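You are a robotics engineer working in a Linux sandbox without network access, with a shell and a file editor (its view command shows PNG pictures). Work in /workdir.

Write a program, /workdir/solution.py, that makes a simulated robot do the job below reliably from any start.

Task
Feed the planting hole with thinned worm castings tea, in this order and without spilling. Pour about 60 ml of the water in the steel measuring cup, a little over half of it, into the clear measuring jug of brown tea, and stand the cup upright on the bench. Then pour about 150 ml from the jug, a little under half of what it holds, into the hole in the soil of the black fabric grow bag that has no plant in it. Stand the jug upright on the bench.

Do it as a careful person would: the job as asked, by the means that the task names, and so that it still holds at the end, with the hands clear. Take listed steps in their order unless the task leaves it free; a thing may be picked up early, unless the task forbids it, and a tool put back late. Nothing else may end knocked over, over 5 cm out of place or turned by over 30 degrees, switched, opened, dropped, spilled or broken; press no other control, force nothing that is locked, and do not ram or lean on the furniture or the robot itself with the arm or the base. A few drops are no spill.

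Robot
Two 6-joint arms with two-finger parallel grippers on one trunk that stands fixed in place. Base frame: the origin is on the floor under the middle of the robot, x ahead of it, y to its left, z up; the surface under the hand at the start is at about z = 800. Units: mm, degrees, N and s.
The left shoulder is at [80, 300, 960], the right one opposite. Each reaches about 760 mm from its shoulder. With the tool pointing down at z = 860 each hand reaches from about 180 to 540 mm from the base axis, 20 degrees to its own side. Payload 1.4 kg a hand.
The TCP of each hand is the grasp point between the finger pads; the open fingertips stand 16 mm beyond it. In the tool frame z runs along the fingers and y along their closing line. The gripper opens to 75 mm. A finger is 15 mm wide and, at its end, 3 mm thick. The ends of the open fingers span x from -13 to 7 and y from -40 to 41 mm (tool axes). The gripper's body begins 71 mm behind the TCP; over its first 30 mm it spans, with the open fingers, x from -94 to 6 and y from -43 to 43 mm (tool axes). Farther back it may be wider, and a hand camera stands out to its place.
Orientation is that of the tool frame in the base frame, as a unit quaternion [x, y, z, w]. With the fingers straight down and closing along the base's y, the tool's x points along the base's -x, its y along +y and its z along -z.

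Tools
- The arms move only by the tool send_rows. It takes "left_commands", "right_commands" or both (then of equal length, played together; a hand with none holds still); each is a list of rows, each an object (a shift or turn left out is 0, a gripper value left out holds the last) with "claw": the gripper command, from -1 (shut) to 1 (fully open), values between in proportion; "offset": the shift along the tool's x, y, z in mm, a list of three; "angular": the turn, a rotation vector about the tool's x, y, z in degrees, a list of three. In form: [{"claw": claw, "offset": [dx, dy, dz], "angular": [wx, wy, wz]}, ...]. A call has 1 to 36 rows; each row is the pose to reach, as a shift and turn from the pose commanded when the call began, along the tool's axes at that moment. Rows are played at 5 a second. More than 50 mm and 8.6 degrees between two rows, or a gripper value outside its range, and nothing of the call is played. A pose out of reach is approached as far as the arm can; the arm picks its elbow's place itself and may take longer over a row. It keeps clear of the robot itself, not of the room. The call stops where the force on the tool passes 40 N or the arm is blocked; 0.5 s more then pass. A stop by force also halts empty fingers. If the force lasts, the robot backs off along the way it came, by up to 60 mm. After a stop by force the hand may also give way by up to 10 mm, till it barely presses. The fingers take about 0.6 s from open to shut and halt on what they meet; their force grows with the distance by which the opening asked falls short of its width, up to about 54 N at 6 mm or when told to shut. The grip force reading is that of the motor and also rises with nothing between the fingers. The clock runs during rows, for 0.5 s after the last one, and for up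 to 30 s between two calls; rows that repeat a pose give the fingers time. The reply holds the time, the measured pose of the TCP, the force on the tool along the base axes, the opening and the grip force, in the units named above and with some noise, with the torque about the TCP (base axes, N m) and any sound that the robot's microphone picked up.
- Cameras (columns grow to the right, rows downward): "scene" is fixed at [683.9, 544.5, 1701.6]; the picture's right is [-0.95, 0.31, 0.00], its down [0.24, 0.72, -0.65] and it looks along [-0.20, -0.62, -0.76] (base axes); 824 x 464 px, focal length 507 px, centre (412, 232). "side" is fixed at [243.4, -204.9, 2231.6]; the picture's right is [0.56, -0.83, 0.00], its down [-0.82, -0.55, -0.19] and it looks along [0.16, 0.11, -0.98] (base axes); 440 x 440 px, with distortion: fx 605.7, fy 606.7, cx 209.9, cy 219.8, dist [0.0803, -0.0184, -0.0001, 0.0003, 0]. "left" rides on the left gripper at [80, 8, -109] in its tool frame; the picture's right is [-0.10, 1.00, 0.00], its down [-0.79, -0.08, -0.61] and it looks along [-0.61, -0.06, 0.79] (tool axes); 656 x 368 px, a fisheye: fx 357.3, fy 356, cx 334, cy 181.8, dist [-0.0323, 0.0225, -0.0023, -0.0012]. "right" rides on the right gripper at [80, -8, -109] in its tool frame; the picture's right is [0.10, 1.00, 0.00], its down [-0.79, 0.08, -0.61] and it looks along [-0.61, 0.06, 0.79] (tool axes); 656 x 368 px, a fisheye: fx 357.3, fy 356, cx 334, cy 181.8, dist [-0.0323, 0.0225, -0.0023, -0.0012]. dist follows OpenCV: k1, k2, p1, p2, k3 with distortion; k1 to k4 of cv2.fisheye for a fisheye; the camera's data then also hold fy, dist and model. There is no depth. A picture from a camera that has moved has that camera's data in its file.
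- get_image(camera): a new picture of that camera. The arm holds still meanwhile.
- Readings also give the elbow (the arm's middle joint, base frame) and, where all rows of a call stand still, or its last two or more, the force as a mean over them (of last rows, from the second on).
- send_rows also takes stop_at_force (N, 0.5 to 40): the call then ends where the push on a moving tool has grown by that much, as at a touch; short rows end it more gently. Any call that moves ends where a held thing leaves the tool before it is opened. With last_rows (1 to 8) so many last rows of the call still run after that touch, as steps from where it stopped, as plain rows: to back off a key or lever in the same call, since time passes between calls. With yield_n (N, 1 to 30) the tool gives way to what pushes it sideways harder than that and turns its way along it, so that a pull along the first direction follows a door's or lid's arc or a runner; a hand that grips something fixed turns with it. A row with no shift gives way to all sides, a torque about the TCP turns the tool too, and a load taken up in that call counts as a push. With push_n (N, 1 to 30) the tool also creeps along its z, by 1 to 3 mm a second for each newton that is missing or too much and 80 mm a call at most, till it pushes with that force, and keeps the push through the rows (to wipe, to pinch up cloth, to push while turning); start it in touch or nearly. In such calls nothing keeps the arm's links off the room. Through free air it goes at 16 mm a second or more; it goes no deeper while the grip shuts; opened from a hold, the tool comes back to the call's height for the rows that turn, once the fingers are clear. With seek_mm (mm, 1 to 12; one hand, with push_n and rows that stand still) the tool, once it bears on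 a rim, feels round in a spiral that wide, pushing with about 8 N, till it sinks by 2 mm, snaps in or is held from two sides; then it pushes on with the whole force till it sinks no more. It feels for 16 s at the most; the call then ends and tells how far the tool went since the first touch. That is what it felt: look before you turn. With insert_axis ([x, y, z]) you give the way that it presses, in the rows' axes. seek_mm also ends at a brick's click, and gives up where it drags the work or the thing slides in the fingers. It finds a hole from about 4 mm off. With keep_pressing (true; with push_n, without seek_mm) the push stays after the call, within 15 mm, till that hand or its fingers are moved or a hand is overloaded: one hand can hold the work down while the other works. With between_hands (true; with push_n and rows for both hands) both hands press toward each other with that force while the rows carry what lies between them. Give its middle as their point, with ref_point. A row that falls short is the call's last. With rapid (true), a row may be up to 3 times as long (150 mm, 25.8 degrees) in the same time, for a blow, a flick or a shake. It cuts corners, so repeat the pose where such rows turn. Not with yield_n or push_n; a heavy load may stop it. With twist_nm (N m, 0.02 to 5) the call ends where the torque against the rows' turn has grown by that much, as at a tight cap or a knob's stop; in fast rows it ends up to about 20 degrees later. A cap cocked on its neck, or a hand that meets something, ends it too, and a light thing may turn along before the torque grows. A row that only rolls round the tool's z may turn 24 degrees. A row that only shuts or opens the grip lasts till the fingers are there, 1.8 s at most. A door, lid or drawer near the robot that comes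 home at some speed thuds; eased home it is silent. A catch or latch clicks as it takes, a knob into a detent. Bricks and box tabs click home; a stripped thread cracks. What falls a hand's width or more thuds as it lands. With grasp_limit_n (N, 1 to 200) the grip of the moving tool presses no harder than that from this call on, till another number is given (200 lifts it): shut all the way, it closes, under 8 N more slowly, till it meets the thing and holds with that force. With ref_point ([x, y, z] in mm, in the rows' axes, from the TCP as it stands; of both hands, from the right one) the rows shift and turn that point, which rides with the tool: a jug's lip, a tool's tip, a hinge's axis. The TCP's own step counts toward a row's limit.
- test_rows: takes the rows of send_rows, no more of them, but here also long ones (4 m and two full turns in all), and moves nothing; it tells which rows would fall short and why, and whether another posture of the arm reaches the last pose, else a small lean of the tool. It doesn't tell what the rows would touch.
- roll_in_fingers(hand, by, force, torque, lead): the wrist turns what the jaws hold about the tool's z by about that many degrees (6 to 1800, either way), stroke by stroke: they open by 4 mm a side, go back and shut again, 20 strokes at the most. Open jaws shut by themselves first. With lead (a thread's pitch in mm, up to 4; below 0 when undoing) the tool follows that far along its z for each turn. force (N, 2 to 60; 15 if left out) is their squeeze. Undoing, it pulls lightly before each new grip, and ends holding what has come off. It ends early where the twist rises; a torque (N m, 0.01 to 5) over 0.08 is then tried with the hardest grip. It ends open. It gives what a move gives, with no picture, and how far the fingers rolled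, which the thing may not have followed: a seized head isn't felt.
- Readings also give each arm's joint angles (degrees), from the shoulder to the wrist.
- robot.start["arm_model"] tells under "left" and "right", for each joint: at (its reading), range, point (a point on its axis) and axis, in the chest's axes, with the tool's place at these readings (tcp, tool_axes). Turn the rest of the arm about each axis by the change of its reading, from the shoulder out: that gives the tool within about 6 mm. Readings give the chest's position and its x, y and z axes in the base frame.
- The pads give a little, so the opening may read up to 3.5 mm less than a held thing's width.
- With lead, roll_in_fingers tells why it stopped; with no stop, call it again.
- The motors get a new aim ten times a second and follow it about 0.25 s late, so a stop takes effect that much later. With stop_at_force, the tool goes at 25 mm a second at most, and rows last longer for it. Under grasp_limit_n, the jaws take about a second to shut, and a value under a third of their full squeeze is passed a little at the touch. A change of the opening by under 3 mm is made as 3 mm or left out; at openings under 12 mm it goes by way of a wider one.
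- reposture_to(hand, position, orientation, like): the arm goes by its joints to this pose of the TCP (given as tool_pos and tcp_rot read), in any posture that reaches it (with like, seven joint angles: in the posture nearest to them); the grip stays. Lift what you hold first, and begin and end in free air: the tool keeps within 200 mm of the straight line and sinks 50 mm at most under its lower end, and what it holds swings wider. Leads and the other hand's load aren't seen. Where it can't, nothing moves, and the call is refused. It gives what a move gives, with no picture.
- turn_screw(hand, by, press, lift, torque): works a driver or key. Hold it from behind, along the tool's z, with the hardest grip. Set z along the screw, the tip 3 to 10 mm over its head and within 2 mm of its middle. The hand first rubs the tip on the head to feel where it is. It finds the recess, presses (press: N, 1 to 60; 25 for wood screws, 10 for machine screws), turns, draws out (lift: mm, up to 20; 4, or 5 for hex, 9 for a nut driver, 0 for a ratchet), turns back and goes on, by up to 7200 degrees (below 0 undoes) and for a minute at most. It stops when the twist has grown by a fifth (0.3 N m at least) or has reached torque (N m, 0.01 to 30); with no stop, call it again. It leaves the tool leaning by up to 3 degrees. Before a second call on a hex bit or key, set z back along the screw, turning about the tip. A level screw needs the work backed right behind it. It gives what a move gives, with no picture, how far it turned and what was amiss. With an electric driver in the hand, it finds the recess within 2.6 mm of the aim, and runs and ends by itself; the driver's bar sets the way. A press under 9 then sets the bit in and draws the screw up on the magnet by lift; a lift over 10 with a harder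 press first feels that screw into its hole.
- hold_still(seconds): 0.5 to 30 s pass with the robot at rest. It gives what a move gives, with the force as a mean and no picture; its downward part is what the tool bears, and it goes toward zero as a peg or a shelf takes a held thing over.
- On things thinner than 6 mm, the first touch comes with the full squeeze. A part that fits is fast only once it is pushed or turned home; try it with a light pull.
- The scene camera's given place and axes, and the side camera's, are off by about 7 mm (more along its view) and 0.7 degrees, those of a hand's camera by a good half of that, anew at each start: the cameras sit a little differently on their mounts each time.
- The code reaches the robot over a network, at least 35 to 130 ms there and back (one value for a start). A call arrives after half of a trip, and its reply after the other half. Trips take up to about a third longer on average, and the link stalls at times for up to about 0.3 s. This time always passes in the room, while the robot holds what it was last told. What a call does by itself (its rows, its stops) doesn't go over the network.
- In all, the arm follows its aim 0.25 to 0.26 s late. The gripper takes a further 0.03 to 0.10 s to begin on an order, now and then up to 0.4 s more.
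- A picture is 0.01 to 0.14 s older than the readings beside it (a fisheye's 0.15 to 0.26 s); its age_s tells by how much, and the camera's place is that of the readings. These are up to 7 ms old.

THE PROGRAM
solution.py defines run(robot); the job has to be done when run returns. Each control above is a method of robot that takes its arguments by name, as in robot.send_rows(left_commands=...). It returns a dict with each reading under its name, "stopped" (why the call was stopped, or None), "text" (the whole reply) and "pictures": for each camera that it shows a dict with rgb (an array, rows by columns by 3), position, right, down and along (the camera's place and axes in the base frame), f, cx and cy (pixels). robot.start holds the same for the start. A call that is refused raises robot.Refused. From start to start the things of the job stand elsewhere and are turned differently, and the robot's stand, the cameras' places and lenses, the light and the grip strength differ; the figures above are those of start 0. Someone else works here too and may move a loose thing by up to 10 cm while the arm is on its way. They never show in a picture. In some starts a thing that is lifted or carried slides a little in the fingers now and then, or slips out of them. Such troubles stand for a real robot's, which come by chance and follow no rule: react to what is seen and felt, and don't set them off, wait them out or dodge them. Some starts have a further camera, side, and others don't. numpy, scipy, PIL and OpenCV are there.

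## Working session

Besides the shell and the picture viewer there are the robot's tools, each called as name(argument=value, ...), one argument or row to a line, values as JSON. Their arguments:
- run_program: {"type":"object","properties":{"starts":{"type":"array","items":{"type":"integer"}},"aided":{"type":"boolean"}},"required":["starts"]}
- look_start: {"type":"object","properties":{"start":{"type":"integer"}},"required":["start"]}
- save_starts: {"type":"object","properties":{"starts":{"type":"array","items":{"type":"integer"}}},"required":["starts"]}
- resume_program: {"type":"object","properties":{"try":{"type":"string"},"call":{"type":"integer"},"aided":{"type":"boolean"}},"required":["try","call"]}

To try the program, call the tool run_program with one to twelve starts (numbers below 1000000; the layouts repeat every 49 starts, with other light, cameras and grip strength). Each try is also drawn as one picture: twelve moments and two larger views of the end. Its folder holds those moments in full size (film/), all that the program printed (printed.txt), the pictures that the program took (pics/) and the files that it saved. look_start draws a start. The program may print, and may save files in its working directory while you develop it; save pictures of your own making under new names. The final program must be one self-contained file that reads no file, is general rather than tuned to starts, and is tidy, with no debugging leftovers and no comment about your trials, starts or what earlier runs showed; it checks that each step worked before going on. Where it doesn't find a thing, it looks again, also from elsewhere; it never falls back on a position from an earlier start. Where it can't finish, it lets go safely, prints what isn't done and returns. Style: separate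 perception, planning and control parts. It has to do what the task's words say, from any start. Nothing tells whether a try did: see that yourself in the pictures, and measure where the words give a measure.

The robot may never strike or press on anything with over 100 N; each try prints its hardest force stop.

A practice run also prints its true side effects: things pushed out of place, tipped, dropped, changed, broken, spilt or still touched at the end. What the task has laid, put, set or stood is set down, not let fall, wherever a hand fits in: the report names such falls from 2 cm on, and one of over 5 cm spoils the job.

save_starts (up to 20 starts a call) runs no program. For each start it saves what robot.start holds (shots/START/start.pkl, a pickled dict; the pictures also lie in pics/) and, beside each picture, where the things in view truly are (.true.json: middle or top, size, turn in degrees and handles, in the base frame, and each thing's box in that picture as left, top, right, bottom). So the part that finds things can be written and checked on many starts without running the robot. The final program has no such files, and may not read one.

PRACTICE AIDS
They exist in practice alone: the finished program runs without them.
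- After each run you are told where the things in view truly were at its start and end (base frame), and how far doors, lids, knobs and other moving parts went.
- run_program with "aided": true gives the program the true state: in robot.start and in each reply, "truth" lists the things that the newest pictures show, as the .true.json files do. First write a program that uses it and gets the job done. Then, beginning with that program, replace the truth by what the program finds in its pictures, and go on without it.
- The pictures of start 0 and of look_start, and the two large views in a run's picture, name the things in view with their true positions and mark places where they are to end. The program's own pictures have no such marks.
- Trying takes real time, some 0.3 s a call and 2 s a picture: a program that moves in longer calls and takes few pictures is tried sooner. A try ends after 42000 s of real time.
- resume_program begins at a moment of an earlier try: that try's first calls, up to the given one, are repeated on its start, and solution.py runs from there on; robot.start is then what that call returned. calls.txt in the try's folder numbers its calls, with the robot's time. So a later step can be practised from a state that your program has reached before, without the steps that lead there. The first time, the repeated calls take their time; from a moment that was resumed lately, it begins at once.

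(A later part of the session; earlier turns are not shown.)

```bash
cat /tmp/f.txt | sed 's/  */ /g'
```

```text
 0 scen bag vis 0.8 [T 0.56 a0.92 v0.8 37] [F 0.33 a0.77 v0.6] [T 0.25 a0.64 v0.7 61] cup vis 0.8 [T 0.55 a0.92 v0.8] [F 0.49 a0.50 v1.0] [F 0.39 a0.46 v1.0] jug vis 1.0 [T 0.78 a0.77 v1.0] [F 0.36 a0.30 v1.0] [F 0.35 a0.43 v1.0] 0.2s
 0 side bag vis 1.0 [T 0.85 a0.98 v1.0 25] [T 0.29 a0.70 v1.0 55] [T 0.23 a0.65 v0.9 73] cup vis 0.0 [F 0.69 a0.80 v0.6] [F 0.49 a0.44 v0.5] [F 0.46 a0.32 v1.0] jug vis 1.0 [T 0.83 a0.75 v1.0] [T 0.42 a0.42 v1.0] [F 0.39 a0.40 v1.0] 0.2s
 1 scen bag vis 1.0 [T 0.72 a1.00 v1.0 49] [T 0.22 a0.67 v1.0 43] cup vis 0.8 [T 0.71 a0.92 v0.7] [F 0.34 a0.39 v1.0] [F 0.31 a0.47 v1.0] jug vis 0.6 [T 0.58 a0.87 v0.5] [T 0.33 a0.41 v0.5] [T 0.27 a0.35 v0.6] 0.2s
 1 side bag vis 0.9 [T 0.77 a1.00 v0.9 12] [T 0.34 a0.67 v0.9 39] [T 0.24 a0.66 v0.8 52] cup vis 1.0 [F 0.53 a0.57 v1.0] [F 0.53 a0.68 v0.5] [T 0.46 a0.71 v1.0] jug vis 1.0 [T 0.91 a0.88 v1.0] [T 0.42 a0.37 v1.0] [F 0.41 a0.30 v1.0] 0.2s
 2 scen bag vis 0.8 [T 0.83 a1.00 v0.9 42] [F 0.27 a0.61 v0.8] [F 0.21 a0.52 v0.9] cup vis 1.0 [F 0.45 a0.68 v1.0] [T 0.43 a0.88 v1.0] [F 0.39 a0.35 v1.0] jug vis 1.0 [T 0.90 a0.93 v1.0] [T 0.35 a0.43 v1.0] [T 0.26 a0.29 v1.0] 0.2s
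 2 side bag vis 1.0 [T 0.72 a0.96 v0.9 17] [T 0.40 a0.61 v0.7 56] [T 0.30 a0.74 v0.9 29] cup vis 1.0 [F 0.57 a0.61 v1.0] [F 0.51 a0.38 v1.0] [F 0.50 a0.65 v0.5] jug vis 1.0 [T 0.91 a0.79 v1.0] [T 0.49 a0.23 v1.0] [F 0.41 a0.31 v1.0] 0.2s
 3 scen bag vis 0.9 [T 0.73 a1.00 v0.9 29] [F 0.20 a0.49 v0.9] cup vis 1.0 [T 0.66 a0.69 v1.0] [T 0.52 a0.57 v1.0] [F 0.38 a0.26 v1.0] jug vis 1.0 [T 0.89 a0.95 v1.0] [T 0.29 a0.39 v1.0] [T 0.20 a0.35 v1.0] 0.2s
 3 side bag vis 0.9 [T 0.79 a1.00 v0.9 28] [F 0.25 a0.67 v0.6] [F 0.20 a0.45 v1.0] cup vis 1.0 [F 0.55 a0.64 v0.6] [T 0.43 a0.86 v1.0] [F 0.38 a0.32 v1.0] jug vis 1.0 [T 0.62 a0.79 v1.0] [F 0.32 a0.32 v1.0] [F 0.31 a0.31 v1.0] 0.2s
 4 scen bag vis 0.9 [T 0.68 a0.97 v0.9 25] [F 0.26 a0.70 v0.7] [F 0.24 a0.58 v0.8] cup vis 1.0 [T 0.49 a0.69 v1.0] [F 0.47 a0.44 v1.0] [T 0.45 a0.41 v0.7] jug vis 1.0 [T 0.90 a0.90 v1.0] [F 0.50 a0.36 v1.0] [F 0.36 a0.35 v1.0] 0.2s
 4 side bag vis 0.9 [T 0.73 a0.97 v0.9 32] [T 0.28 a0.63 v0.9 68] [T 0.27 a0.68 v1.0 73] cup vis 0.9 [F 0.60 a0.54 v1.0] [F 0.56 a0.71 v0.5] [T 0.43 a0.57 v1.0] jug vis 1.0 [T 0.91 a0.86 v1.0] [F 0.41 a0.38 v1.0] [F 0.40 a0.31 v1.0] 0.2s
 5 scen bag vis 1.0 [T 0.81 a1.00 v1.0 57] cup vis 1.0 [T 0.54 a0.71 v1.0] [T 0.52 a0.60 v0.8] [F 0.42 a0.35 v0.8] jug vis 1.0 [T 0.93 a0.83 v1.0] [T 0.38 a0.39 v1.0] [T 0.35 a0.40 v1.0] 0.2s
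 5 side bag vis 1.0 [T 0.80 a0.98 v1.0 35] [T 0.28 a0.68 v1.0 86] [T 0.24 a0.61 v1.0 45] cup vis 1.0 [F 0.61 a0.80 v0.5] [F 0.47 a0.68 v0.5] [T 0.42 a0.79 v1.0] jug vis 1.0 [T 0.94 a0.80 v1.0] [F 0.43 a0.30 v1.0] [T 0.40 a0.36 v1.0] 0.2s
 6 scen bag vis 0.9 [T 0.48 a0.99 v0.9 32] [F 0.28 a0.64 v0.7] [T 0.25 a0.66 v0.9 55] cup vis 1.0 [T 0.49 a0.75 v1.0] [T 0.47 a0.54 v1.0] [F 0.45 a0.43 v1.0] jug vis 1.0 [T 0.92 a0.89 v1.0] [F 0.39 a0.27 v1.0] [F 0.35 a0.39 v1.0] 0.2s
 6 side bag vis 1.0 [T 0.84 a0.99 v1.0 19] [T 0.28 a0.60 v0.9 57] [T 0.25 a0.74 v0.9 58] cup vis 0.8 [F 0.58 a0.57 v1.0] [F 0.55 a0.39 v1.0] [F 0.50 a0.58 v0.4] jug vis 1.0 [T 0.84 a0.80 v1.0] [T 0.47 a0.31 v1.0] [T 0.41 a0.32 v1.0] 0.2s
 7 scen bag vis 0.9 [T 0.70 a1.00 v0.9 29] [F 0.24 a0.56 v0.9] [F 0.24 a0.46 v0.8] cup vis 1.0 [T 0.73 a0.82 v1.0] [T 0.47 a0.72 v1.0] [F 0.35 a0.64 v1.0] jug vis 1.0 [T 0.91 a0.89 v1.0] [T 0.41 a0.31 v1.0] 0.2s
 7 side bag vis 0.8 [T 0.74 a0.98 v0.8 24] [T 0.36 a0.78 v0.7 43] [F 0.31 a0.71 v0.7] cup vis 1.0 [F 0.54 a0.73 v0.6] [T 0.52 a0.62 v1.0] [F 0.47 a0.55 v0.6] jug vis 1.0 [T 0.94 a0.93 v1.0] [F 0.42 a0.51 v1.0] [F 0.38 a0.29 v1.0] 0.2s
 8 scen bag vis 0.7 [T 0.71 a1.00 v0.7 24] [F 0.32 a0.63 v0.8] [F 0.26 a0.75 v0.5] cup vis 1.0 [T 0.86 a0.94 v1.0] [F 0.46 a0.58 v1.0] [F 0.44 a0.46 v1.0] jug vis 1.0 [T 0.50 a0.54 v1.0] [F 0.38 a0.44 v1.0] [F 0.37 a0.44 v1.0] 0.2s
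 8 side bag vis 1.0 [T 0.80 a1.00 v1.0 25] [T 0.29 a0.68 v1.0 55] [T 0.25 a0.77 v1.0 40] cup vis 1.0 [F 0.60 a0.65 v0.5] [F 0.42 a0.42 v1.0] [T 0.41 a0.56 v1.0] jug vis 1.0 [T 0.93 a0.85 v1.0] [F 0.47 a0.44 v1.0] [T 0.43 a0.45 v1.0] 0.2s
 9 scen bag vis 0.9 [T 0.75 a1.00 v0.9 29] [T 0.22 a0.65 v0.8 102] [T 0.21 a0.53 v0.8 107] cup vis 1.0 [T 0.70 a0.86 v1.0] [T 0.50 a0.64 v1.0] [F 0.39 a0.58 v0.4] jug vis 1.0 [T 0.91 a0.85 v1.0] [T 0.29 a0.26 v1.0] [T 0.23 a0.43 v1.0] 0.2s
 9 side bag vis 0.7 [T 0.83 a1.00 v0.8 33] [T 0.23 a0.65 v0.6 95] cup vis 1.0 [T 0.48 a0.61 v1.0] [T 0.40 a0.58 v1.0] [F 0.36 a0.35 v0.7] jug vis 1.0 [T 0.91 a0.77 v1.0] [F 0.28 a0.26 v1.0] [F 0.27 a0.33 v1.0] 0.1s
10 scen bag vis 1.0 [T 0.64 a1.00 v1.0 39] [T 0.21 a0.79 v1.0 33] cup vis 1.0 [T 0.75 a0.86 v1.0] [T 0.40 a0.58 v1.0] [F 0.34 a0.42 v1.0] jug vis 1.0 [T 0.90 a0.74 v1.0] [T 0.59 a0.50 v1.0] [F 0.34 a0.49 v0.6] 0.1s
10 side bag vis 0.9 [T 0.79 a0.94 v0.9 7] [T 0.33 a0.60 v0.9 41] [T 0.21 a0.51 v0.9 49] cup vis 1.0 [F 0.47 a0.51 v1.0] [F 0.46 a0.62 v0.4] [F 0.45 a0.32 v1.0] jug vis 1.0 [T 0.84 a0.69 v1.0] [F 0.46 a0.39 v0.9] [F 0.35 a0.23 v1.0] 0.2s
11 scen bag vis 0.9 [T 0.58 a1.00 v0.9 52] [F 0.29 a0.55 v0.9] [F 0.24 a0.59 v0.8] cup vis 1.0 [T 0.58 a0.86 v1.0] [F 0.52 a0.67 v1.0] [F 0.44 a0.38 v0.8] jug vis 1.0 [T 0.94 a0.94 v1.0] [F 0.41 a0.36 v1.0] [T 0.37 a0.36 v1.0] 0.2s
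11 side bag vis 1.0 [T 0.74 a1.00 v1.0 19] [T 0.26 a0.62 v1.0 38] [T 0.26 a0.61 v1.0 71] cup vis 1.0 [F 0.61 a0.61 v0.6] [F 0.48 a0.39 v1.0] [F 0.46 a0.35 v0.6] jug vis 1.0 [T 0.93 a0.80 v1.0] [F 0.44 a0.35 v1.0] [T 0.39 a0.31 v1.0] 0.2s
12 scen bag vis 0.9 [T 0.52 a0.96 v0.9 37] [T 0.23 a0.66 v0.9 40] cup vis 0.8 [T 0.44 a0.57 v0.9] [T 0.40 a0.50 v1.0] [T 0.36 a0.46 v0.6] jug vis 1.0 [T 0.85 a0.90 v1.0] [F 0.44 a0.29 v1.0] [F 0.34 a0.35 v1.0] 0.2s
12 side bag vis 1.0 [T 0.74 a1.00 v1.0 17] [T 0.35 a0.70 v1.0 23] [T 0.24 a0.51 v1.0 65] cup vis 1.0 [F 0.49 a0.41 v0.5] [T 0.43 a0.24 v0.7] [F 0.42 a0.40 v0.7] jug vis 1.0 [T 0.93 a0.85 v1.0] [F 0.43 a0.38 v1.0] [T 0.42 a0.50 v1.0] 0.2s
13 scen bag vis 1.0 [T 0.85 a1.00 v1.0 34] [F 0.28 a0.87 v1.0] [T 0.26 a0.64 v1.0 91] cup vis 1.0 [T 0.58 a0.71 v1.0] [F 0.53 a0.44 v1.0] [F 0.52 a0.56 v1.0] jug vis 1.0 [T 0.93 a0.86 v1.0] [F 0.38 a0.44 v1.0] [F 0.36 a0.40 v1.0] 0.2s
13 side bag vis 1.0 [T 0.78 a0.96 v1.0 16] [T 0.33 a0.90 v1.0 25] [T 0.21 a0.50 v1.0 66] cup vis 1.0 [F 0.50 a0.56 v0.5] [F 0.50 a0.46 v0.8] [F 0.48 a0.40 v1.0] jug vis 1.0 [T 0.88 a0.80 v1.0] [T 0.40 a0.36 v1.0] [F 0.40 a0.21 v1.0] 0.2s
14 scen bag vis 1.0 [T 0.69 a1.00 v1.0 40] [T 0.21 a0.74 v1.0 44] cup vis 1.0 [T 0.64 a0.82 v1.0] [F 0.36 a0.42 v1.0] [T 0.36 a0.70 v0.8] jug vis 1.0 [T 0.91 a0.85 v1.0] [T 0.30 a0.46 v1.0] [F 0.25 a0.29 v1.0] 0.1s
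14 side bag vis 1.0 [T 0.80 a1.00 v1.0 28] [T 0.29 a0.60 v1.0 57] [T 0.24 a0.63 v1.0 33] cup vis 1.0 [T 0.54 a0.61 v1.0] [T 0.39 a0.58 v1.0] [F 0.34 a0.29 v1.0] jug vis 1.0 [T 0.93 a0.82 v1.0] [F 0.47 a0.33 v1.0] [F 0.44 a0.38 v0.9] 0.2s
15 scen bag vis 1.0 [T 0.74 a0.96 v1.0 27] [T 0.20 a0.70 v1.0 63] cup vis 0.9 [T 0.69 a0.85 v1.0] [F 0.48 a0.47 v0.8] [T 0.39 a0.46 v0.8] jug vis 1.0 [T 0.82 a0.73 v1.0] [F 0.31 a0.42 v1.0] 0.1s
15 side bag vis 1.0 [T 0.75 a0.94 v0.9 21] [T 0.32 a0.64 v0.9 61] [T 0.29 a0.77 v0.9 51] cup vis 1.0 [T 0.58 a0.61 v1.0] [F 0.57 a0.35 v1.0] [F 0.52 a0.42 v0.7] jug vis 1.0 [T 0.92 a0.83 v1.0] [F 0.43 a0.33 v1.0] [F 0.43 a0.42 v1.0] 0.2s
16 scen bag vis 0.9 [T 0.68 a0.97 v0.9 32] [T 0.22 a0.74 v1.0 64] cup vis 1.0 [T 0.61 a0.92 v1.0] [F 0.32 a0.42 v0.6] [T 0.30 a0.62 v1.0] jug vis 1.0 [T 0.72 a0.75 v1.0] [T 0.26 a0.39 v1.0] 0.1s
16 side bag vis 1.0 [T 0.70 a1.00 v1.0 23] [T 0.32 a0.77 v1.0 30] [T 0.23 a0.69 v1.0 81] cup vis 1.0 [F 0.57 a0.76 v0.6] [T 0.45 a0.60 v1.0] [T 0.45 a0.56 v1.0] jug vis 1.0 [T 0.92 a0.71 v1.0] [F 0.48 a0.36 v1.0] [T 0.37 a0.33 v1.0] 0.2s
17 scen bag vis 0.6 [T 0.62 a1.00 v0.6 5] [F 0.25 a0.61 v0.8] [F 0.21 a0.58 v0.4] cup vis 0.9 [F 0.52 a0.51 v1.0] [T 0.49 a0.81 v1.0] [F 0.49 a0.65 v0.4] jug vis 1.0 [T 0.51 a0.55 v1.0] [F 0.38 a0.18 v1.0] [F 0.36 a0.36 v0.9] 0.2s
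17 side bag vis 1.0 [T 0.84 a0.99 v1.0 22] [T 0.26 a0.68 v0.9 43] [T 0.23 a0.62 v1.0 36] cup vis 0.8 [F 0.54 a0.65 v0.5] [F 0.51 a0.38 v1.0] [T 0.51 a0.58 v0.8] jug vis 1.0 [T 0.85 a0.79 v1.0] [F 0.52 a0.39 v1.0] [F 0.38 a0.40 v1.0] 0.2s
18 scen bag vis 0.9 [T 0.78 a1.00 v0.9 43] [F 0.23 a0.56 v0.8] [F 0.20 a0.46 v0.9] cup vis 1.0 [T 0.62 a0.79 v1.0] [F 0.35 a0.56 v1.0] [F 0.34 a0.32 v1.0] jug vis 1.0 [T 0.89 a0.93 v1.0] [F 0.23 a0.23 v1.0] [T 0.22 a0.49 v1.0] 0.2s
18 side bag vis 1.0 [T 0.78 a0.99 v1.0 32] [F 0.23 a0.58 v0.7] [T 0.21 a0.63 v0.7 84] cup vis 1.0 [T 0.47 a0.69 v1.0] [T 0.37 a0.67 v1.0] [F 0.31 a0.29 v0.7] jug vis 1.0 [T 0.81 a0.75 v1.0] [F 0.37 a0.44 v1.0] [F 0.32 a0.31 v1.0] 0.1s
19 scen bag vis 1.0 [T 0.59 a1.00 v1.0 52] [F 0.24 a0.70 v1.0] cup vis 1.0 [T 0.53 a0.71 v1.0] [F 0.44 a0.47 v0.6] [F 0.40 a0.60 v1.0] jug vis 1.0 [T 0.93 a0.94 v1.0] [F 0.36 a0.43 v1.0] [F 0.33 a0.27 v1.0] 0.1s
19 side bag vis 1.0 [T 0.77 a1.00 v1.0 27] [T 0.31 a0.62 v1.0 62] [T 0.31 a0.70 v1.0 111] cup vis 1.0 [F 0.55 a0.69 v0.5] [T 0.47 a0.49 v1.0] [F 0.43 a0.49 v0.5] jug vis 1.0 [T 0.94 a0.89 v1.0] [F 0.44 a0.39 v1.0] [T 0.39 a0.36 v1.0] 0.2s
20 scen bag vis 0.9 [T 0.65 a0.99 v0.9 21] [F 0.23 a0.45 v0.9] [F 0.22 a0.67 v0.9] cup vis 1.0 [F 0.63 a0.64 v0.7] [T 0.53 a0.76 v1.0] [T 0.43 a0.51 v1.0] jug vis 1.0 [T 0.80 a0.76 v1.0] [F 0.37 a0.38 v1.0] [F 0.33 a0.19 v1.0] 0.2s
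20 side bag vis 1.0 [T 0.75 a0.99 v1.0 22] [T 0.25 a0.65 v1.0 43] [T 0.24 a0.61 v1.0 25] cup vis 1.0 [F 0.49 a0.61 v0.5] [T 0.46 a0.57 v1.0] [F 0.39 a0.24 v1.0] jug vis 1.0 [T 0.89 a0.83 v1.0] [F 0.47 a0.38 v1.0] [T 0.41 a0.50 v1.0] 0.2s
21 scen bag vis 0.7 [T 0.61 a0.97 v0.7 14] [T 0.24 a0.53 v0.7 44] [F 0.24 a0.59 v0.5] cup vis 1.0 [T 0.70 a0.83 v1.0] [T 0.43 a0.62 v1.0] [F 0.42 a0.47 v1.0] jug vis 1.0 [T 0.92 a0.90 v1.0] [F 0.41 a0.25 v1.0] [F 0.38 a0.43 v0.5] 0.2s
21 side bag vis 0.8 [T 0.74 a1.00 v0.7 23] [F 0.25 a0.90 v0.6] [F 0.21 a0.57 v0.9] cup vis 1.0 [T 0.39 a0.62 v1.0] [F 0.36 a0.58 v0.4] [F 0.32 a0.26 v1.0] jug vis 1.0 [T 0.89 a0.82 v1.0] [F 0.40 a0.42 v1.0] [F 0.33 a0.27 v1.0] 0.2s
22 scen bag vis 1.0 [T 0.58 a1.00 v0.9 35] [F 0.29 a0.64 v1.0] [F 0.23 a0.65 v0.7] cup vis 1.0 [T 0.65 a0.78 v1.0] [F 0.56 a0.79 v0.5] [T 0.37 a0.54 v1.0] jug vis 1.0 [T 0.90 a0.93 v1.0] [F 0.41 a0.25 v1.0] [F 0.35 a0.44 v1.0] 0.2s
22 side bag vis 1.0 [T 0.77 a1.00 v1.0 21] [T 0.46 a0.70 v0.8 38] [T 0.28 a0.67 v1.0 60] cup vis 1.0 [T 0.49 a0.56 v1.0] [F 0.44 a0.68 v0.4] [F 0.40 a0.36 v1.0] jug vis 1.0 [T 0.86 a0.92 v1.0] [F 0.46 a0.38 v1.0] [F 0.37 a0.27 v1.0] 0.2s
23 scen bag vis 0.9 [T 0.83 a1.00 v0.9 31] [T 0.20 a0.72 v0.9 34] cup vis 0.9 [T 0.60 a0.73 v0.9] [T 0.45 a0.65 v0.9] [T 0.34 a0.53 v0.5] jug vis 1.0 [T 0.80 a0.93 v1.0] [T 0.42 a0.38 v1.0] [T 0.27 a0.30 v1.0] 0.2s
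23 side bag vis 1.0 [T 0.81 a0.96 v0.9 14] [T 0.36 a0.67 v1.0 44] [T 0.30 a0.65 v1.0 38] cup vis 1.0 [F 0.48 a0.57 v0.5] [F 0.46 a0.50 v1.0] [T 0.44 a0.65 v1.0] jug vis 1.0 [T 0.83 a0.77 v1.0] [F 0.48 a0.45 v1.0] [F 0.40 a0.40 v1.0] 0.2s
24 scen bag vis 0.9 [T 0.65 a1.00 v0.9 46] [F 0.27 a0.47 v0.9] [F 0.21 a0.61 v0.8] cup vis 1.0 [T 0.66 a0.74 v1.0] [T 0.56 a0.68 v1.0] [F 0.33 a0.33 v1.0] jug vis 1.0 [T 0.95 a0.92 v1.0] [T 0.32 a0.38 v1.0] [T 0.24 a0.40 v1.0] 0.2s
24 side bag vis 0.9 [T 0.77 a1.00 v0.9 32] [F 0.28 a0.63 v0.8] [T 0.28 a0.76 v0.7 44] cup vis 1.0 [F 0.52 a0.54 v1.0] [F 0.49 a0.46 v0.6] [T 0.43 a0.50 v1.0] jug vis 1.0 [T 0.88 a0.69 v1.0] [F 0.42 a0.37 v1.0] [F 0.36 a0.44 v1.0] 0.2s
25 scen bag vis 0.9 [T 0.69 a1.00 v0.9 41] [F 0.25 a0.76 v1.0] [F 0.25 a0.73 v0.9] cup vis 1.0 [F 0.56 a0.65 v0.7] [T 0.52 a0.60 v1.0] [F 0.51 a0.51 v1.0] jug vis 1.0 [T 0.87 a0.92 v1.0] [F 0.46 a0.35 v1.0] [F 0.39 a0.37 v1.0] 0.2s
25 side bag vis 1.0 [T 0.79 a0.95 v0.9 15] [T 0.38 a0.83 v0.7 60] [T 0.30 a0.63 v0.8 29] cup vis 1.0 [F 0.56 a0.59 v0.5] [F 0.45 a0.42 v0.7] [F 0.39 a0.25 v1.0] jug vis 0.6 [T 0.80 a0.83 v0.7] [T 0.45 a0.33 v0.7] [F 0.45 a0.38 v1.0] 0.2s
26 scen bag vis 0.8 [T 0.83 a0.99 v0.9 39] [T 0.22 a0.80 v0.8 51] [T 0.22 a0.53 v0.9 78] cup vis 1.0 [T 0.71 a0.83 v1.0] [T 0.44 a0.58 v1.0] [F 0.36 a0.40 v1.0] jug vis 1.0 [T 0.93 a0.92 v1.0] [T 0.30 a0.38 v1.0] [T 0.28 a0.40 v1.0] 0.2s
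26 side bag vis 0.5 [T 0.74 a1.00 v0.6 32] cup vis 1.0 [T 0.69 a0.83 v1.0] [F 0.47 a0.55 v0.7] [F 0.45 a0.42 v0.6] jug vis 1.0 [T 0.87 a0.77 v1.0] [T 0.29 a0.39 v1.0] [T 0.28 a0.31 v1.0] 0.1s
27 scen bag vis 0.6 [T 0.62 a0.94 v0.6 19] [F 0.27 a0.89 v0.7] [F 0.21 a0.58 v0.6] cup vis 0.9 [T 0.69 a0.80 v0.8] [F 0.54 a0.60 v1.0] [T 0.50 a0.54 v1.0] jug vis 1.0 [F 0.35 a0.23 v1.0] [F 0.34 a0.24 v1.0] [F 0.34 a0.39 v1.0] 0.2s
27 side bag vis 0.8 [T 0.77 a0.94 v0.8 24] [T 0.35 a0.78 v0.8 35] [T 0.30 a0.75 v0.7 60] cup vis 0.8 [T 0.48 a0.71 v0.8] [F 0.44 a0.42 v0.7] [T 0.42 a0.56 v0.7] jug vis 1.0 [T 0.90 a0.73 v1.0] [T 0.43 a0.32 v1.0] [F 0.38 a0.36 v1.0] 0.2s
28 scen bag vis 1.0 [T 0.80 a1.00 v1.0 38] [T 0.28 a0.61 v1.0 43] cup vis 1.0 [T 0.58 a0.78 v1.0] [T 0.41 a0.41 v0.9] [T 0.38 a0.50 v0.7] jug vis 1.0 [T 0.83 a0.93 v1.0] [T 0.42 a0.29 v1.0] [F 0.30 a0.41 v0.5] 0.2s
28 side bag vis 1.0 [T 0.86 a0.99 v1.0 30] [T 0.30 a0.69 v1.0 65] [T 0.27 a0.69 v1.0 52] cup vis 1.0 [T 0.48 a0.68 v1.0] [F 0.47 a0.53 v0.4] [F 0.45 a0.61 v0.4] jug vis 1.0 [T 0.91 a0.87 v1.0] [F 0.46 a0.32 v1.0] [T 0.45 a0.54 v1.0] 0.2s
29 scen bag vis 1.0 [T 0.73 a1.00 v1.0 43] cup vis 1.0 [T 0.53 a0.64 v1.0] [T 0.44 a0.78 v1.0] [F 0.39 a0.48 v0.8] jug vis 1.0 [T 0.90 a0.82 v1.0] [T 0.38 a0.33 v1.0] [F 0.33 a0.26 v1.0] 0.1s
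29 side bag vis 1.0 [T 0.81 a0.98 v1.0 13] [T 0.30 a0.71 v1.0 48] [T 0.26 a0.67 v1.0 32] cup vis 1.0 [F 0.64 a0.67 v0.5] [F 0.51 a0.43 v1.0] [F 0.50 a0.40 v1.0] jug vis 1.0 [T 0.93 a0.77 v1.0] [T 0.56 a0.45 v1.0] [F 0.46 a0.37 v1.0] 0.2s
30 scen bag vis 0.8 [T 0.77 a1.00 v0.8 37] [F 0.26 a0.65 v0.6] [F 0.20 a0.72 v0.8] cup vis 1.0 [T 0.69 a0.90 v1.0] [F 0.54 a0.60 v0.6] [F 0.48 a0.55 v0.7] jug vis 1.0 [T 0.93 a0.93 v1.0] [T 0.35 a0.40 v1.0] 0.2s
30 side bag vis 0.9 [T 0.83 a1.00 v0.9 57] [T 0.24 a0.78 v0.9 51] cup vis 0.8 [T 0.82 a1.00 v0.9] [F 0.42 a0.30 v0.8] [T 0.40 a0.37 v0.7] jug vis 1.0 [T 0.97 a0.99 v1.0] [T 0.30 a0.23 v1.0] 0.1s
31 scen bag vis 0.9 [T 0.74 a1.00 v0.9 37] [F 0.26 a0.53 v0.9] cup vis 0.9 [T 0.52 a0.66 v0.7] [T 0.48 a0.75 v0.8] [F 0.35 a0.32 v1.0] jug vis 1.0 [T 0.83 a0.80 v1.0] [T 0.43 a0.30 v1.0] [T 0.26 a0.27 v1.0] 0.2s
31 side bag vis 0.8 [T 0.76 a1.00 v0.8 28] [T 0.34 a0.85 v0.7 54] [T 0.31 a0.80 v0.9 43] cup vis 1.0 [F 0.58 a0.58 v1.0] [F 0.48 a0.59 v0.4] [T 0.43 a0.40 v1.0] jug vis 1.0 [T 0.86 a0.80 v1.0] [F 0.52 a0.39 v1.0] [F 0.38 a0.39 v1.0] 0.2s
32 scen bag vis 1.0 [T 0.56 a1.00 v1.0 33] [F 0.26 a0.62 v1.0] [F 0.21 a0.61 v0.8] cup vis 1.0 [T 0.57 a0.82 v1.0] [F 0.44 a0.47 v1.0] [T 0.43 a0.39 v1.0] jug vis 1.0 [T 0.92 a0.92 v1.0] [F 0.39 a0.42 v1.0] [F 0.39 a0.26 v1.0] 0.2s
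32 side bag vis 0.8 [T 0.69 a0.97 v0.8 25] [T 0.42 a0.77 v0.8 41] [T 0.28 a0.84 v0.7 58] cup vis 1.0 [F 0.54 a0.68 v0.5] [F 0.51 a0.61 v0.5] [F 0.50 a0.40 v0.7] jug vis 1.0 [T 0.95 a0.88 v1.0] [F 0.40 a0.36 v1.0] [F 0.35 a0.29 v1.0] 0.2s
33 scen bag vis 0.7 [T 0.52 a0.97 v0.7 9] [F 0.26 a0.64 v0.6] [F 0.24 a0.67 v0.9] cup vis 1.0 [T 0.63 a0.89 v1.0] [T 0.49 a0.62 v1.0] [F 0.44 a0.44 v1.0] jug vis 1.0 [T 0.93 a0.94 v1.0] [F 0.43 a0.26 v0.7] [F 0.37 a0.27 v1.0] 0.2s
33 side bag vis 0.8 [T 0.76 a0.99 v0.8 10] [T 0.40 a0.66 v0.7 63] [T 0.32 a0.62 v1.0 31] cup vis 1.0 [T 0.55 a0.74 v1.0] [T 0.54 a0.56 v0.9] [F 0.54 a0.49 v1.0] jug vis 1.0 [T 0.93 a0.89 v1.0] [F 0.43 a0.35 v1.0] [F 0.39 a0.30 v1.0] 0.2s
34 scen bag vis 0.7 [T 0.64 a1.00 v0.6 12] [F 0.33 a0.74 v0.9] [F 0.26 a0.75 v1.0] cup vis 1.0 [T 0.67 a0.74 v1.0] [T 0.50 a0.65 v1.0] [F 0.45 a0.56 v1.0] jug vis 1.0 [T 0.97 a0.93 v1.0] [F 0.40 a0.27 v1.0] [F 0.34 a0.33 v1.0] 0.2s
34 side bag vis 0.8 [T 0.81 a0.94 v0.8 23] [T 0.40 a0.73 v0.7 55] [T 0.35 a0.73 v0.6 45] cup vis 1.0 [F 0.50 a0.33 v1.0] [F 0.44 a0.44 v1.0] [F 0.42 a0.40 v1.0] jug vis 1.0 [T 0.86 a0.77 v1.0] [F 0.44 a0.42 v1.0] [F 0.38 a0.45 v1.0] 0.2s
35 scen bag vis 1.0 [T 0.65 a0.96 v0.9 31] [F 0.31 a0.65 v0.9] [F 0.30 a0.57 v1.0] cup vis 1.0 [T 0.53 a0.62 v1.0] [T 0.48 a0.58 v1.0] [F 0.44 a0.47 v1.0] jug vis 1.0 [T 0.92 a0.89 v1.0] [F 0.36 a0.36 v1.0] [T 0.36 a0.32 v1.0] 0.2s
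35 side bag vis 1.0 [T 0.78 a0.99 v1.0 26] [T 0.25 a0.53 v0.9 67] [F 0.23 a0.64 v1.0] cup vis 1.0 [T 0.49 a0.62 v1.0] [F 0.38 a0.65 v0.3] [F 0.34 a0.65 v0.4] jug vis 1.0 [T 0.92 a0.77 v1.0] [F 0.47 a0.38 v1.0] [F 0.34 a0.37 v1.0] 0.2s
36 scen bag vis 1.0 [T 0.88 a1.00 v1.0 18] [T 0.25 a0.74 v1.0 87] [T 0.24 a0.70 v1.0 57] cup vis 1.0 [T 0.67 a0.82 v1.0] [T 0.45 a0.64 v1.0] [F 0.44 a0.47 v0.7] jug vis 1.0 [T 0.93 a0.79 v1.0] [F 0.36 a0.42 v0.6] [T 0.36 a0.42 v1.0] 0.2s
36 side bag vis 1.0 [T 0.87 a0.98 v1.0 25] [F 0.25 a0.54 v1.0] [F 0.22 a0.57 v0.8] cup vis 1.0 [F 0.68 a0.63 v0.7] [T 0.48 a0.83 v1.0] [F 0.38 a0.54 v0.4] jug vis 1.0 [T 0.91 a0.85 v1.0] [T 0.48 a0.33 v1.0] [T 0.47 a0.29 v1.0] 0.2s
37 scen bag vis 0.9 [T 0.84 a1.00 v1.0 41] [F 0.24 a0.50 v0.5] [F 0.24 a0.46 v0.8] cup vis 1.0 [T 0.70 a0.83 v1.0] [T 0.44 a0.53 v1.0] [F 0.43 a0.38 v1.0] jug vis 1.0 [T 0.88 a0.87 v1.0] [T 0.45 a0.44 v1.0] [T 0.33 a0.46 v1.0] 0.2s
37 side bag vis 1.0 [T 0.91 a0.96 v0.9 22] [T 0.27 a0.61 v0.9 66] [T 0.24 a0.69 v1.0 50] cup vis 1.0 [F 0.52 a0.33 v1.0] [F 0.48 a0.32 v1.0] [F 0.47 a0.36 v0.8] jug vis 1.0 [T 0.89 a0.89 v1.0] [F 0.38 a0.39 v1.0] [F 0.36 a0.30 v1.0] 0.2s
38 scen bag vis 0.7 [T 0.66 a0.98 v0.7 19] [F 0.32 a0.79 v0.9] [F 0.31 a0.73 v0.6] cup vis 1.0 [T 0.60 a0.61 v1.0] [F 0.50 a0.47 v1.0] [F 0.45 a0.40 v1.0] jug vis 1.0 [T 0.93 a0.86 v1.0] [F 0.41 a0.31 v1.0] [T 0.38 a0.39 v1.0] 0.2s
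38 side bag vis 1.0 [T 0.77 a0.99 v1.0 24] [T 0.27 a0.65 v1.0 92] [T 0.25 a0.63 v1.0 48] cup vis 1.0 [F 0.63 a0.61 v1.0] [F 0.59 a0.82 v0.6] [T 0.44 a0.79 v1.0] jug vis 1.0 [T 0.92 a0.81 v1.0] [F 0.44 a0.38 v1.0] [F 0.37 a0.30 v1.0] 0.2s
39 scen bag vis 0.9 [T 0.74 a1.00 v0.9 41] [F 0.25 a0.51 v0.8] cup vis 0.8 [T 0.44 a0.53 v0.8] [F 0.44 a0.38 v1.0] [F 0.42 a0.38 v0.8] jug vis 1.0 [T 0.88 a0.88 v1.0] [F 0.39 a0.37 v1.0] [T 0.34 a0.45 v1.0] 0.2s
39 side bag vis 1.0 [T 0.88 a1.00 v1.0 24] [T 0.35 a0.67 v0.8 63] [T 0.32 a0.76 v1.0 50] cup vis 0.9 [F 0.56 a0.54 v1.0] [T 0.55 a0.62 v1.0] [F 0.46 a0.43 v1.0] jug vis 1.0 [T 0.88 a0.75 v1.0] [T 0.47 a0.35 v1.0] [F 0.42 a0.26 v1.0] 0.2s
40 scen bag vis 1.0 [T 0.68 a0.99 v1.0 35] [F 0.32 a0.85 v0.8] [T 0.31 a0.58 v1.0 66] cup vis 0.7 [T 0.67 a0.59 v0.7] [T 0.50 a0.44 v1.0] [F 0.49 a0.50 v1.0] jug vis 1.0 [T 0.90 a0.90 v1.0] [F 0.45 a0.33 v1.0] [F 0.38 a0.39 v1.0] 0.2s
40 side bag vis 1.0 [T 0.71 a1.00 v0.9 23] [T 0.45 a0.72 v0.8 59] [T 0.31 a0.73 v0.9 54] cup vis 0.8 [F 0.64 a0.70 v0.6] [F 0.59 a0.62 v0.5] [F 0.53 a0.58 v1.0] jug vis 1.0 [T 0.94 a0.88 v1.0] [F 0.46 a0.40 v1.0] [F 0.39 a0.27 v1.0] 0.2s
41 scen bag vis 0.9 [T 0.76 a0.97 v0.9 40] cup vis 0.6 [T 0.69 a0.95 v0.6] [F 0.29 a0.36 v0.8] jug vis 1.0 [T 0.83 a0.76 v1.0] [T 0.43 a0.45 v1.0] [T 0.33 a0.42 v1.0] 0.1s
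41 side bag vis 1.0 [T 0.82 a1.00 v1.0 11] [T 0.26 a0.59 v0.9 36] [F 0.24 a0.73 v1.0] cup vis 1.0 [F 0.70 a0.66 v0.6] [T 0.49 a0.60 v1.0] [T 0.48 a0.56 v1.0] jug vis 1.0 [T 0.94 a0.83 v1.0] [F 0.42 a0.19 v1.0] [F 0.40 a0.32 v1.0] 0.2s
42 scen bag vis 0.9 [T 0.68 a1.00 v0.9 43] cup vis 1.0 [T 0.50 a0.76 v1.0] [T 0.47 a0.65 v1.0] [F 0.39 a0.37 v0.9] jug vis 1.0 [T 0.94 a0.83 v1.0] [F 0.33 a0.21 v1.0] [T 0.31 a0.37 v1.0] 0.2s
42 side bag vis 0.5 [T 0.64 a0.95 v0.5 15] [F 0.24 a0.49 v0.5] cup vis 1.0 [T 0.54 a0.67 v1.0] [F 0.54 a0.58 v0.4] [F 0.51 a0.38 v1.0] jug vis 1.0 [T 0.84 a0.85 v1.0] [F 0.38 a0.27 v1.0] [F 0.34 a0.23 v1.0] 0.2s
43 scen bag vis 1.0 [T 0.77 a1.00 v1.0 33] [F 0.24 a0.48 v0.9] cup vis 1.0 [T 0.46 a0.62 v1.0] [T 0.42 a0.79 v1.0] [F 0.32 a0.26 v0.8] jug vis 1.0 [T 0.95 a0.96 v1.0] [T 0.31 a0.43 v1.0] [F 0.23 a0.27 v1.0] 0.1s
43 side bag vis 0.8 [T 0.77 a0.87 v0.7 28] [T 0.43 a0.70 v0.7 48] [T 0.29 a0.82 v0.8 58] cup vis 1.0 [T 0.50 a0.60 v1.0] [F 0.44 a0.49 v0.5] [F 0.43 a0.24 v1.0] jug vis 1.0 [T 0.92 a0.77 v1.0] [F 0.43 a0.25 v1.0] [F 0.40 a0.33 v1.0] 0.2s
44 scen bag vis 0.9 [T 0.72 a1.00 v0.9 38] [F 0.24 a0.54 v0.7] [T 0.20 a0.60 v0.8 74] cup vis 0.3 [F 0.55 a0.47 v0.6] [F 0.36 a0.26 v1.0] [F 0.35 a0.32 v1.0] jug vis 0.6 [T 0.75 a0.77 v0.6] [T 0.25 a0.29 v0.7] [T 0.20 a0.26 v0.5] 0.2s
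44 side bag vis 0.9 [T 0.77 a0.96 v0.9 28] [T 0.30 a0.74 v0.9 64] [T 0.26 a0.85 v0.9 45] cup vis 0.8 [F 0.74 a0.61 v0.8] [F 0.51 a0.36 v1.0] [F 0.50 a0.53 v0.5] jug vis 1.0 [T 0.89 a0.68 v1.0] [F 0.44 a0.44 v1.0] [F 0.37 a0.55 v1.0] 0.2s
45 scen bag vis 1.0 [T 0.70 a1.00 v1.0 46] [T 0.26 a0.83 v1.0 36] cup vis 0.1 [F 0.46 a0.51 v0.6] [F 0.38 a0.39 v0.7] [F 0.33 a0.32 v1.0] jug vis 0.6 [T 0.65 a0.81 v0.6] [F 0.33 a0.36 v1.0] [T 0.32 a0.46 v0.7] 0.2s
45 side bag vis 0.8 [T 0.73 a1.00 v0.8 28] [T 0.46 a0.77 v0.7 43] [T 0.29 a0.76 v0.7 56] cup vis 1.0 [T 0.48 a0.54 v1.0] [F 0.45 a0.41 v0.6] [T 0.45 a0.61 v1.0] jug vis 1.0 [T 0.92 a0.88 v1.0] [T 0.43 a0.52 v1.0] [F 0.39 a0.39 v1.0] 0.3s
46 scen bag vis 0.9 [T 0.61 a1.00 v0.9 21] [F 0.24 a0.81 v0.9] [F 0.23 a0.61 v1.0] cup vis 1.0 [T 0.53 a0.72 v1.0] [F 0.50 a0.79 v0.5] [F 0.48 a0.54 v0.7] jug vis 1.0 [T 0.89 a0.88 v1.0] [F 0.39 a0.39 v1.0] [F 0.35 a0.19 v1.0] 0.2s
46 side bag vis 1.0 [T 0.85 a1.00 v1.0 9] [T 0.27 a0.68 v0.9 41] [T 0.24 a0.82 v1.0 13] cup vis 1.0 [F 0.62 a0.64 v0.6] [F 0.46 a0.32 v1.0] [F 0.44 a0.53 v0.5] jug vis 1.0 [T 0.84 a0.67 v1.0] [T 0.53 a0.40 v1.0] [T 0.51 a0.45 v1.0] 0.2s
47 scen bag vis 1.0 [T 0.64 a1.00 v1.0 42] [T 0.24 a0.69 v1.0 53] [F 0.24 a0.49 v0.9] cup vis 1.0 [T 0.75 a0.90 v1.0] [T 0.45 a0.75 v1.0] [F 0.39 a0.32 v1.0] jug vis 1.0 [T 0.89 a0.81 v1.0] [T 0.48 a0.35 v1.0] [T 0.32 a0.39 v1.0] 0.1s
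47 side bag vis 0.9 [T 0.83 a1.00 v0.9 10] [T 0.26 a0.50 v0.9 71] [T 0.26 a0.58 v0.9 44] cup vis 1.0 [F 0.51 a0.47 v1.0] [F 0.50 a0.47 v1.0] [F 0.49 a0.42 v0.5] jug vis 1.0 [T 0.90 a0.70 v1.0] [F 0.40 a0.29 v1.0] [F 0.37 a0.38 v1.0] 0.2s
48 scen bag vis 0.9 [T 0.71 a1.00 v0.9 47] [F 0.24 a0.59 v0.8] [T 0.21 a0.55 v0.9 52] cup vis 1.0 [T 0.74 a0.85 v1.0] [T 0.51 a0.68 v1.0] [F 0.36 a0.28 v1.0] jug vis 1.0 [T 0.94 a0.93 v1.0] [F 0.40 a0.44 v1.0] [T 0.33 a0.37 v1.0] 0.2s
48 side bag vis 1.0 [T 0.68 a0.98 v1.0 37] [T 0.30 a0.53 v0.8 71] [T 0.24 a0.57 v0.7 46] cup vis 1.0 [T 0.46 a0.78 v1.0] [F 0.44 a0.32 v1.0] [F 0.39 a0.59 v0.4] jug vis 1.0 [T 0.90 a0.76 v1.0] [F 0.37 a0.29 v1.0] [F 0.36 a0.33 v1.0] 0.2s
49 scen bag vis 0.8 [T 0.52 a0.97 v0.8 42] [T 0.33 a0.83 v0.9 70] [F 0.28 a0.65 v0.8] cup vis 1.0 [T 0.82 a0.97 v1.0] [F 0.63 a0.51 v1.0] [F 0.62 a0.51 v1.0] jug vis 1.0 [T 0.98 a0.98 v1.0] [F 0.46 a0.36 v1.0] [F 0.44 a0.31 v1.0] 0.2s
49 side bag vis 1.0 [T 0.74 a1.00 v1.0 33] [T 0.29 a0.63 v1.0 55] [T 0.29 a0.70 v1.0 35] cup vis 0.0 [F 0.65 a0.74 v0.6] [F 0.46 a0.41 v0.7] [F 0.42 a0.54 v0.4] jug vis 1.0 [T 0.88 a0.79 v1.0] [F 0.48 a0.37 v1.0] [T 0.38 a0.39 v1.0] 0.2s
50 scen bag vis 1.0 [T 0.73 a0.99 v1.0 55] [T 0.26 a0.63 v1.0 43] [T 0.22 a0.58 v1.0 54] cup vis 0.7 [T 0.60 a0.73 v0.7] [T 0.44 a0.60 v0.6] [F 0.40 a0.55 v0.7] jug vis 1.0 [T 0.89 a0.76 v1.0] [T 0.52 a0.50 v1.0] [T 0.41 a0.46 v1.0] 0.2s
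50 side bag vis 0.9 [T 0.76 a0.94 v0.9 6] [T 0.29 a0.53 v0.9 56] [T 0.28 a0.65 v1.0 51] cup vis 1.0 [F 0.51 a0.44 v1.0] [F 0.50 a0.32 v1.0] [F 0.50 a0.53 v0.5] jug vis 1.0 [T 0.72 a0.77 v1.0] [F 0.37 a0.31 v1.0] [F 0.37 a0.30 v1.0] 0.2s
51 scen bag vis 1.0 [T 0.78 a1.00 v1.0 38] [T 0.20 a0.73 v1.0 58] cup vis 0.6 [T 0.47 a0.68 v0.6] [F 0.42 a0.32 v1.0] [F 0.41 a0.42 v1.0] jug vis 1.0 [T 0.90 a0.85 v1.0] [T 0.39 a0.37 v1.0] [T 0.34 a0.29 v1.0] 0.2s
51 side bag vis 0.9 [T 0.75 a0.93 v0.9 9] [T 0.32 a0.60 v0.9 40] [T 0.30 a0.67 v0.7 54] cup vis 1.0 [F 0.50 a0.70 v0.4] [T 0.45 a0.61 v1.0] [F 0.45 a0.38 v0.8] jug vis 1.0 [T 0.80 a0.83 v1.0] [T 0.43 a0.31 v1.0] [F 0.41 a0.27 v1.0] 0.2s
52 scen bag vis 0.9 [T 0.62 a1.00 v0.9 35] [F 0.25 a0.54 v0.9] cup vis 1.0 [T 0.69 a0.72 v1.0] [T 0.49 a0.74 v1.0] [F 0.41 a0.41 v0.6] jug vis 1.0 [T 0.92 a0.90 v1.0] [T 0.31 a0.38 v1.0] [T 0.31 a0.38 v1.0] 0.2s
52 side bag vis 0.9 [T 0.79 a0.99 v0.9 36] [T 0.22 a0.64 v0.9 48] [T 0.21 a0.68 v0.7 70] cup vis 1.0 [F 0.41 a0.39 v1.0] [T 0.40 a0.58 v1.0] [F 0.36 a0.29 v1.0] jug vis 1.0 [T 0.88 a0.83 v1.0] [T 0.38 a0.24 v1.0] [F 0.37 a0.44 v1.0] 0.2s
53 scen bag vis 0.6 [T 0.62 a1.00 v0.7 22] [T 0.29 a0.74 v0.8 51] [F 0.24 a0.68 v0.5] cup vis 1.0 [T 0.57 a0.71 v1.0] [T 0.50 a0.64 v1.0] [T 0.44 a0.32 v1.0] jug vis 1.0 [T 0.96 a0.95 v1.0] [F 0.39 a0.26 v1.0] [F 0.38 a0.38 v1.0] 0.2s
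53 side bag vis 1.0 [T 0.88 a0.99 v0.9 31] [T 0.31 a0.70 v0.9 59] [T 0.29 a0.83 v1.0 42] cup vis 0.9 [F 0.60 a0.53 v1.0] [F 0.50 a0.53 v0.6] [T 0.44 a0.44 v0.7] jug vis 1.0 [T 0.87 a0.77 v1.0] [T 0.55 a0.48 v1.0] [T 0.50 a0.43 v1.0] 0.2s
54 scen bag vis 1.0 [T 0.81 a1.00 v1.0 40] [F 0.20 a0.50 v1.0] cup vis 1.0 [T 0.48 a0.60 v1.0] [T 0.43 a0.32 v1.0] [T 0.36 a0.56 v1.0] jug vis 1.0 [T 0.95 a0.92 v1.0] [T 0.25 a0.35 v1.0] [F 0.24 a0.25 v1.0] 0.2s
54 side bag vis 1.0 [T 0.83 a0.99 v1.0 34] [T 0.30 a0.70 v1.0 105] [T 0.23 a0.60 v1.0 35] cup vis 1.0 [F 0.49 a0.67 v0.5] [F 0.46 a0.50 v0.6] [T 0.44 a0.65 v1.0] jug vis 1.0 [T 0.93 a0.88 v1.0] [F 0.44 a0.39 v1.0] [F 0.44 a0.31 v1.0] 0.2s
55 scen bag vis 0.6 [T 0.65 a1.00 v0.6 29] [F 0.25 a0.61 v0.5] [F 0.24 a0.56 v0.8] cup vis 1.0 [T 0.61 a0.81 v1.0] [F 0.59 a0.67 v1.0] [F 0.44 a0.43 v1.0] jug vis 1.0 [T 0.92 a0.93 v1.0] [F 0.41 a0.26 v1.0] [F 0.37 a0.32 v1.0] 0.2s
55 side bag vis 1.0 [T 0.80 a0.98 v1.0 26] [F 0.24 a0.55 v1.0] [F 0.20 a0.76 v0.8] cup vis 0.7 [F 0.62 a0.88 v0.5] [F 0.50 a0.61 v0.5] [F 0.48 a0.47 v1.0] jug vis 1.0 [T 0.87 a0.76 v1.0] [F 0.40 a0.31 v1.0] [T 0.39 a0.33 v1.0] 0.2s
56 scen bag vis 0.9 [T 0.72 a1.00 v0.9 47] [F 0.31 a0.56 v0.9] cup vis 1.0 [T 0.77 a0.79 v1.0] [T 0.49 a0.74 v1.0] [F 0.39 a0.31 v1.0] jug vis 1.0 [T 0.95 a0.90 v1.0] [T 0.32 a0.48 v1.0] [T 0.25 a0.30 v1.0] 0.2s
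56 side bag vis 1.0 [T 0.67 a0.98 v1.0 22] [F 0.27 a0.70 v0.7] [T 0.27 a0.75 v0.9 47] cup vis 1.0 [F 0.56 a0.50 v0.6] [T 0.47 a0.65 v1.0] [T 0.45 a0.69 v1.0] jug vis 1.0 [T 0.92 a0.83 v1.0] [F 0.44 a0.37 v1.0] [F 0.36 a0.31 v1.0] 0.2s
57 scen bag vis 1.0 [T 0.46 a0.97 v0.9 43] [F 0.27 a0.78 v0.7] [F 0.24 a0.56 v0.7] cup vis 1.0 [T 0.69 a0.81 v1.0] [T 0.54 a0.68 v1.0] [F 0.41 a0.47 v1.0] jug vis 1.0 [T 0.93 a0.93 v1.0] [F 0.39 a0.33 v1.0] [F 0.35 a0.25 v1.0] 0.2s
57 side bag vis 1.0 [T 0.73 a0.99 v1.0 23] [T 0.28 a0.70 v1.0 125] [T 0.27 a0.58 v1.0 41] cup vis 1.0 [T 0.47 a0.71 v1.0] [F 0.46 a0.40 v0.7] [T 0.41 a0.56 v1.0] jug vis 1.0 [T 0.94 a0.92 v1.0] [F 0.44 a0.33 v1.0] [F 0.40 a0.36 v1.0] 0.2s
58 scen bag vis 0.9 [T 0.66 a0.97 v0.9 40] [F 0.21 a0.54 v0.8] cup vis 1.0 [T 0.85 a0.93 v1.0] [T 0.47 a0.68 v1.0] [F 0.32 a0.24 v1.0] jug vis 1.0 [T 0.95 a0.99 v1.0] [T 0.25 a0.44 v1.0] [T 0.24 a0.32 v1.0] 0.1s
58 side bag vis 0.9 [T 0.84 a0.89 v0.9 17] [T 0.27 a0.81 v0.9 46] [T 0.23 a0.70 v0.7 14] cup vis 1.0 [F 0.44 a0.31 v1.0] [F 0.41 a0.35 v0.7] [F 0.39 a0.31 v1.0] jug vis 1.0 [T 0.90 a0.92 v0.9] [T 0.46 a0.40 v1.0] [T 0.41 a0.20 v1.0] 0.1s
59 scen bag vis 1.0 [T 0.56 a0.90 v1.0 12] cup vis 1.0 [T 0.33 a0.57 v1.0] [T 0.32 a0.99 v1.0] [F 0.31 a0.42 v0.8] jug vis 1.0 [T 0.90 a0.86 v1.0] [T 0.28 a0.33 v1.0] 0.1s
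59 side bag vis 0.9 [T 0.76 a0.93 v0.9 12] [T 0.33 a0.76 v0.9 49] [T 0.21 a0.61 v0.8 64] cup vis 1.0 [T 0.50 a0.60 v1.0] [F 0.49 a0.43 v1.0] [F 0.45 a0.57 v1.0] jug vis 1.0 [T 0.87 a0.81 v1.0] [T 0.39 a0.39 v1.0] [F 0.39 a0.43 v1.0] 0.2s
```

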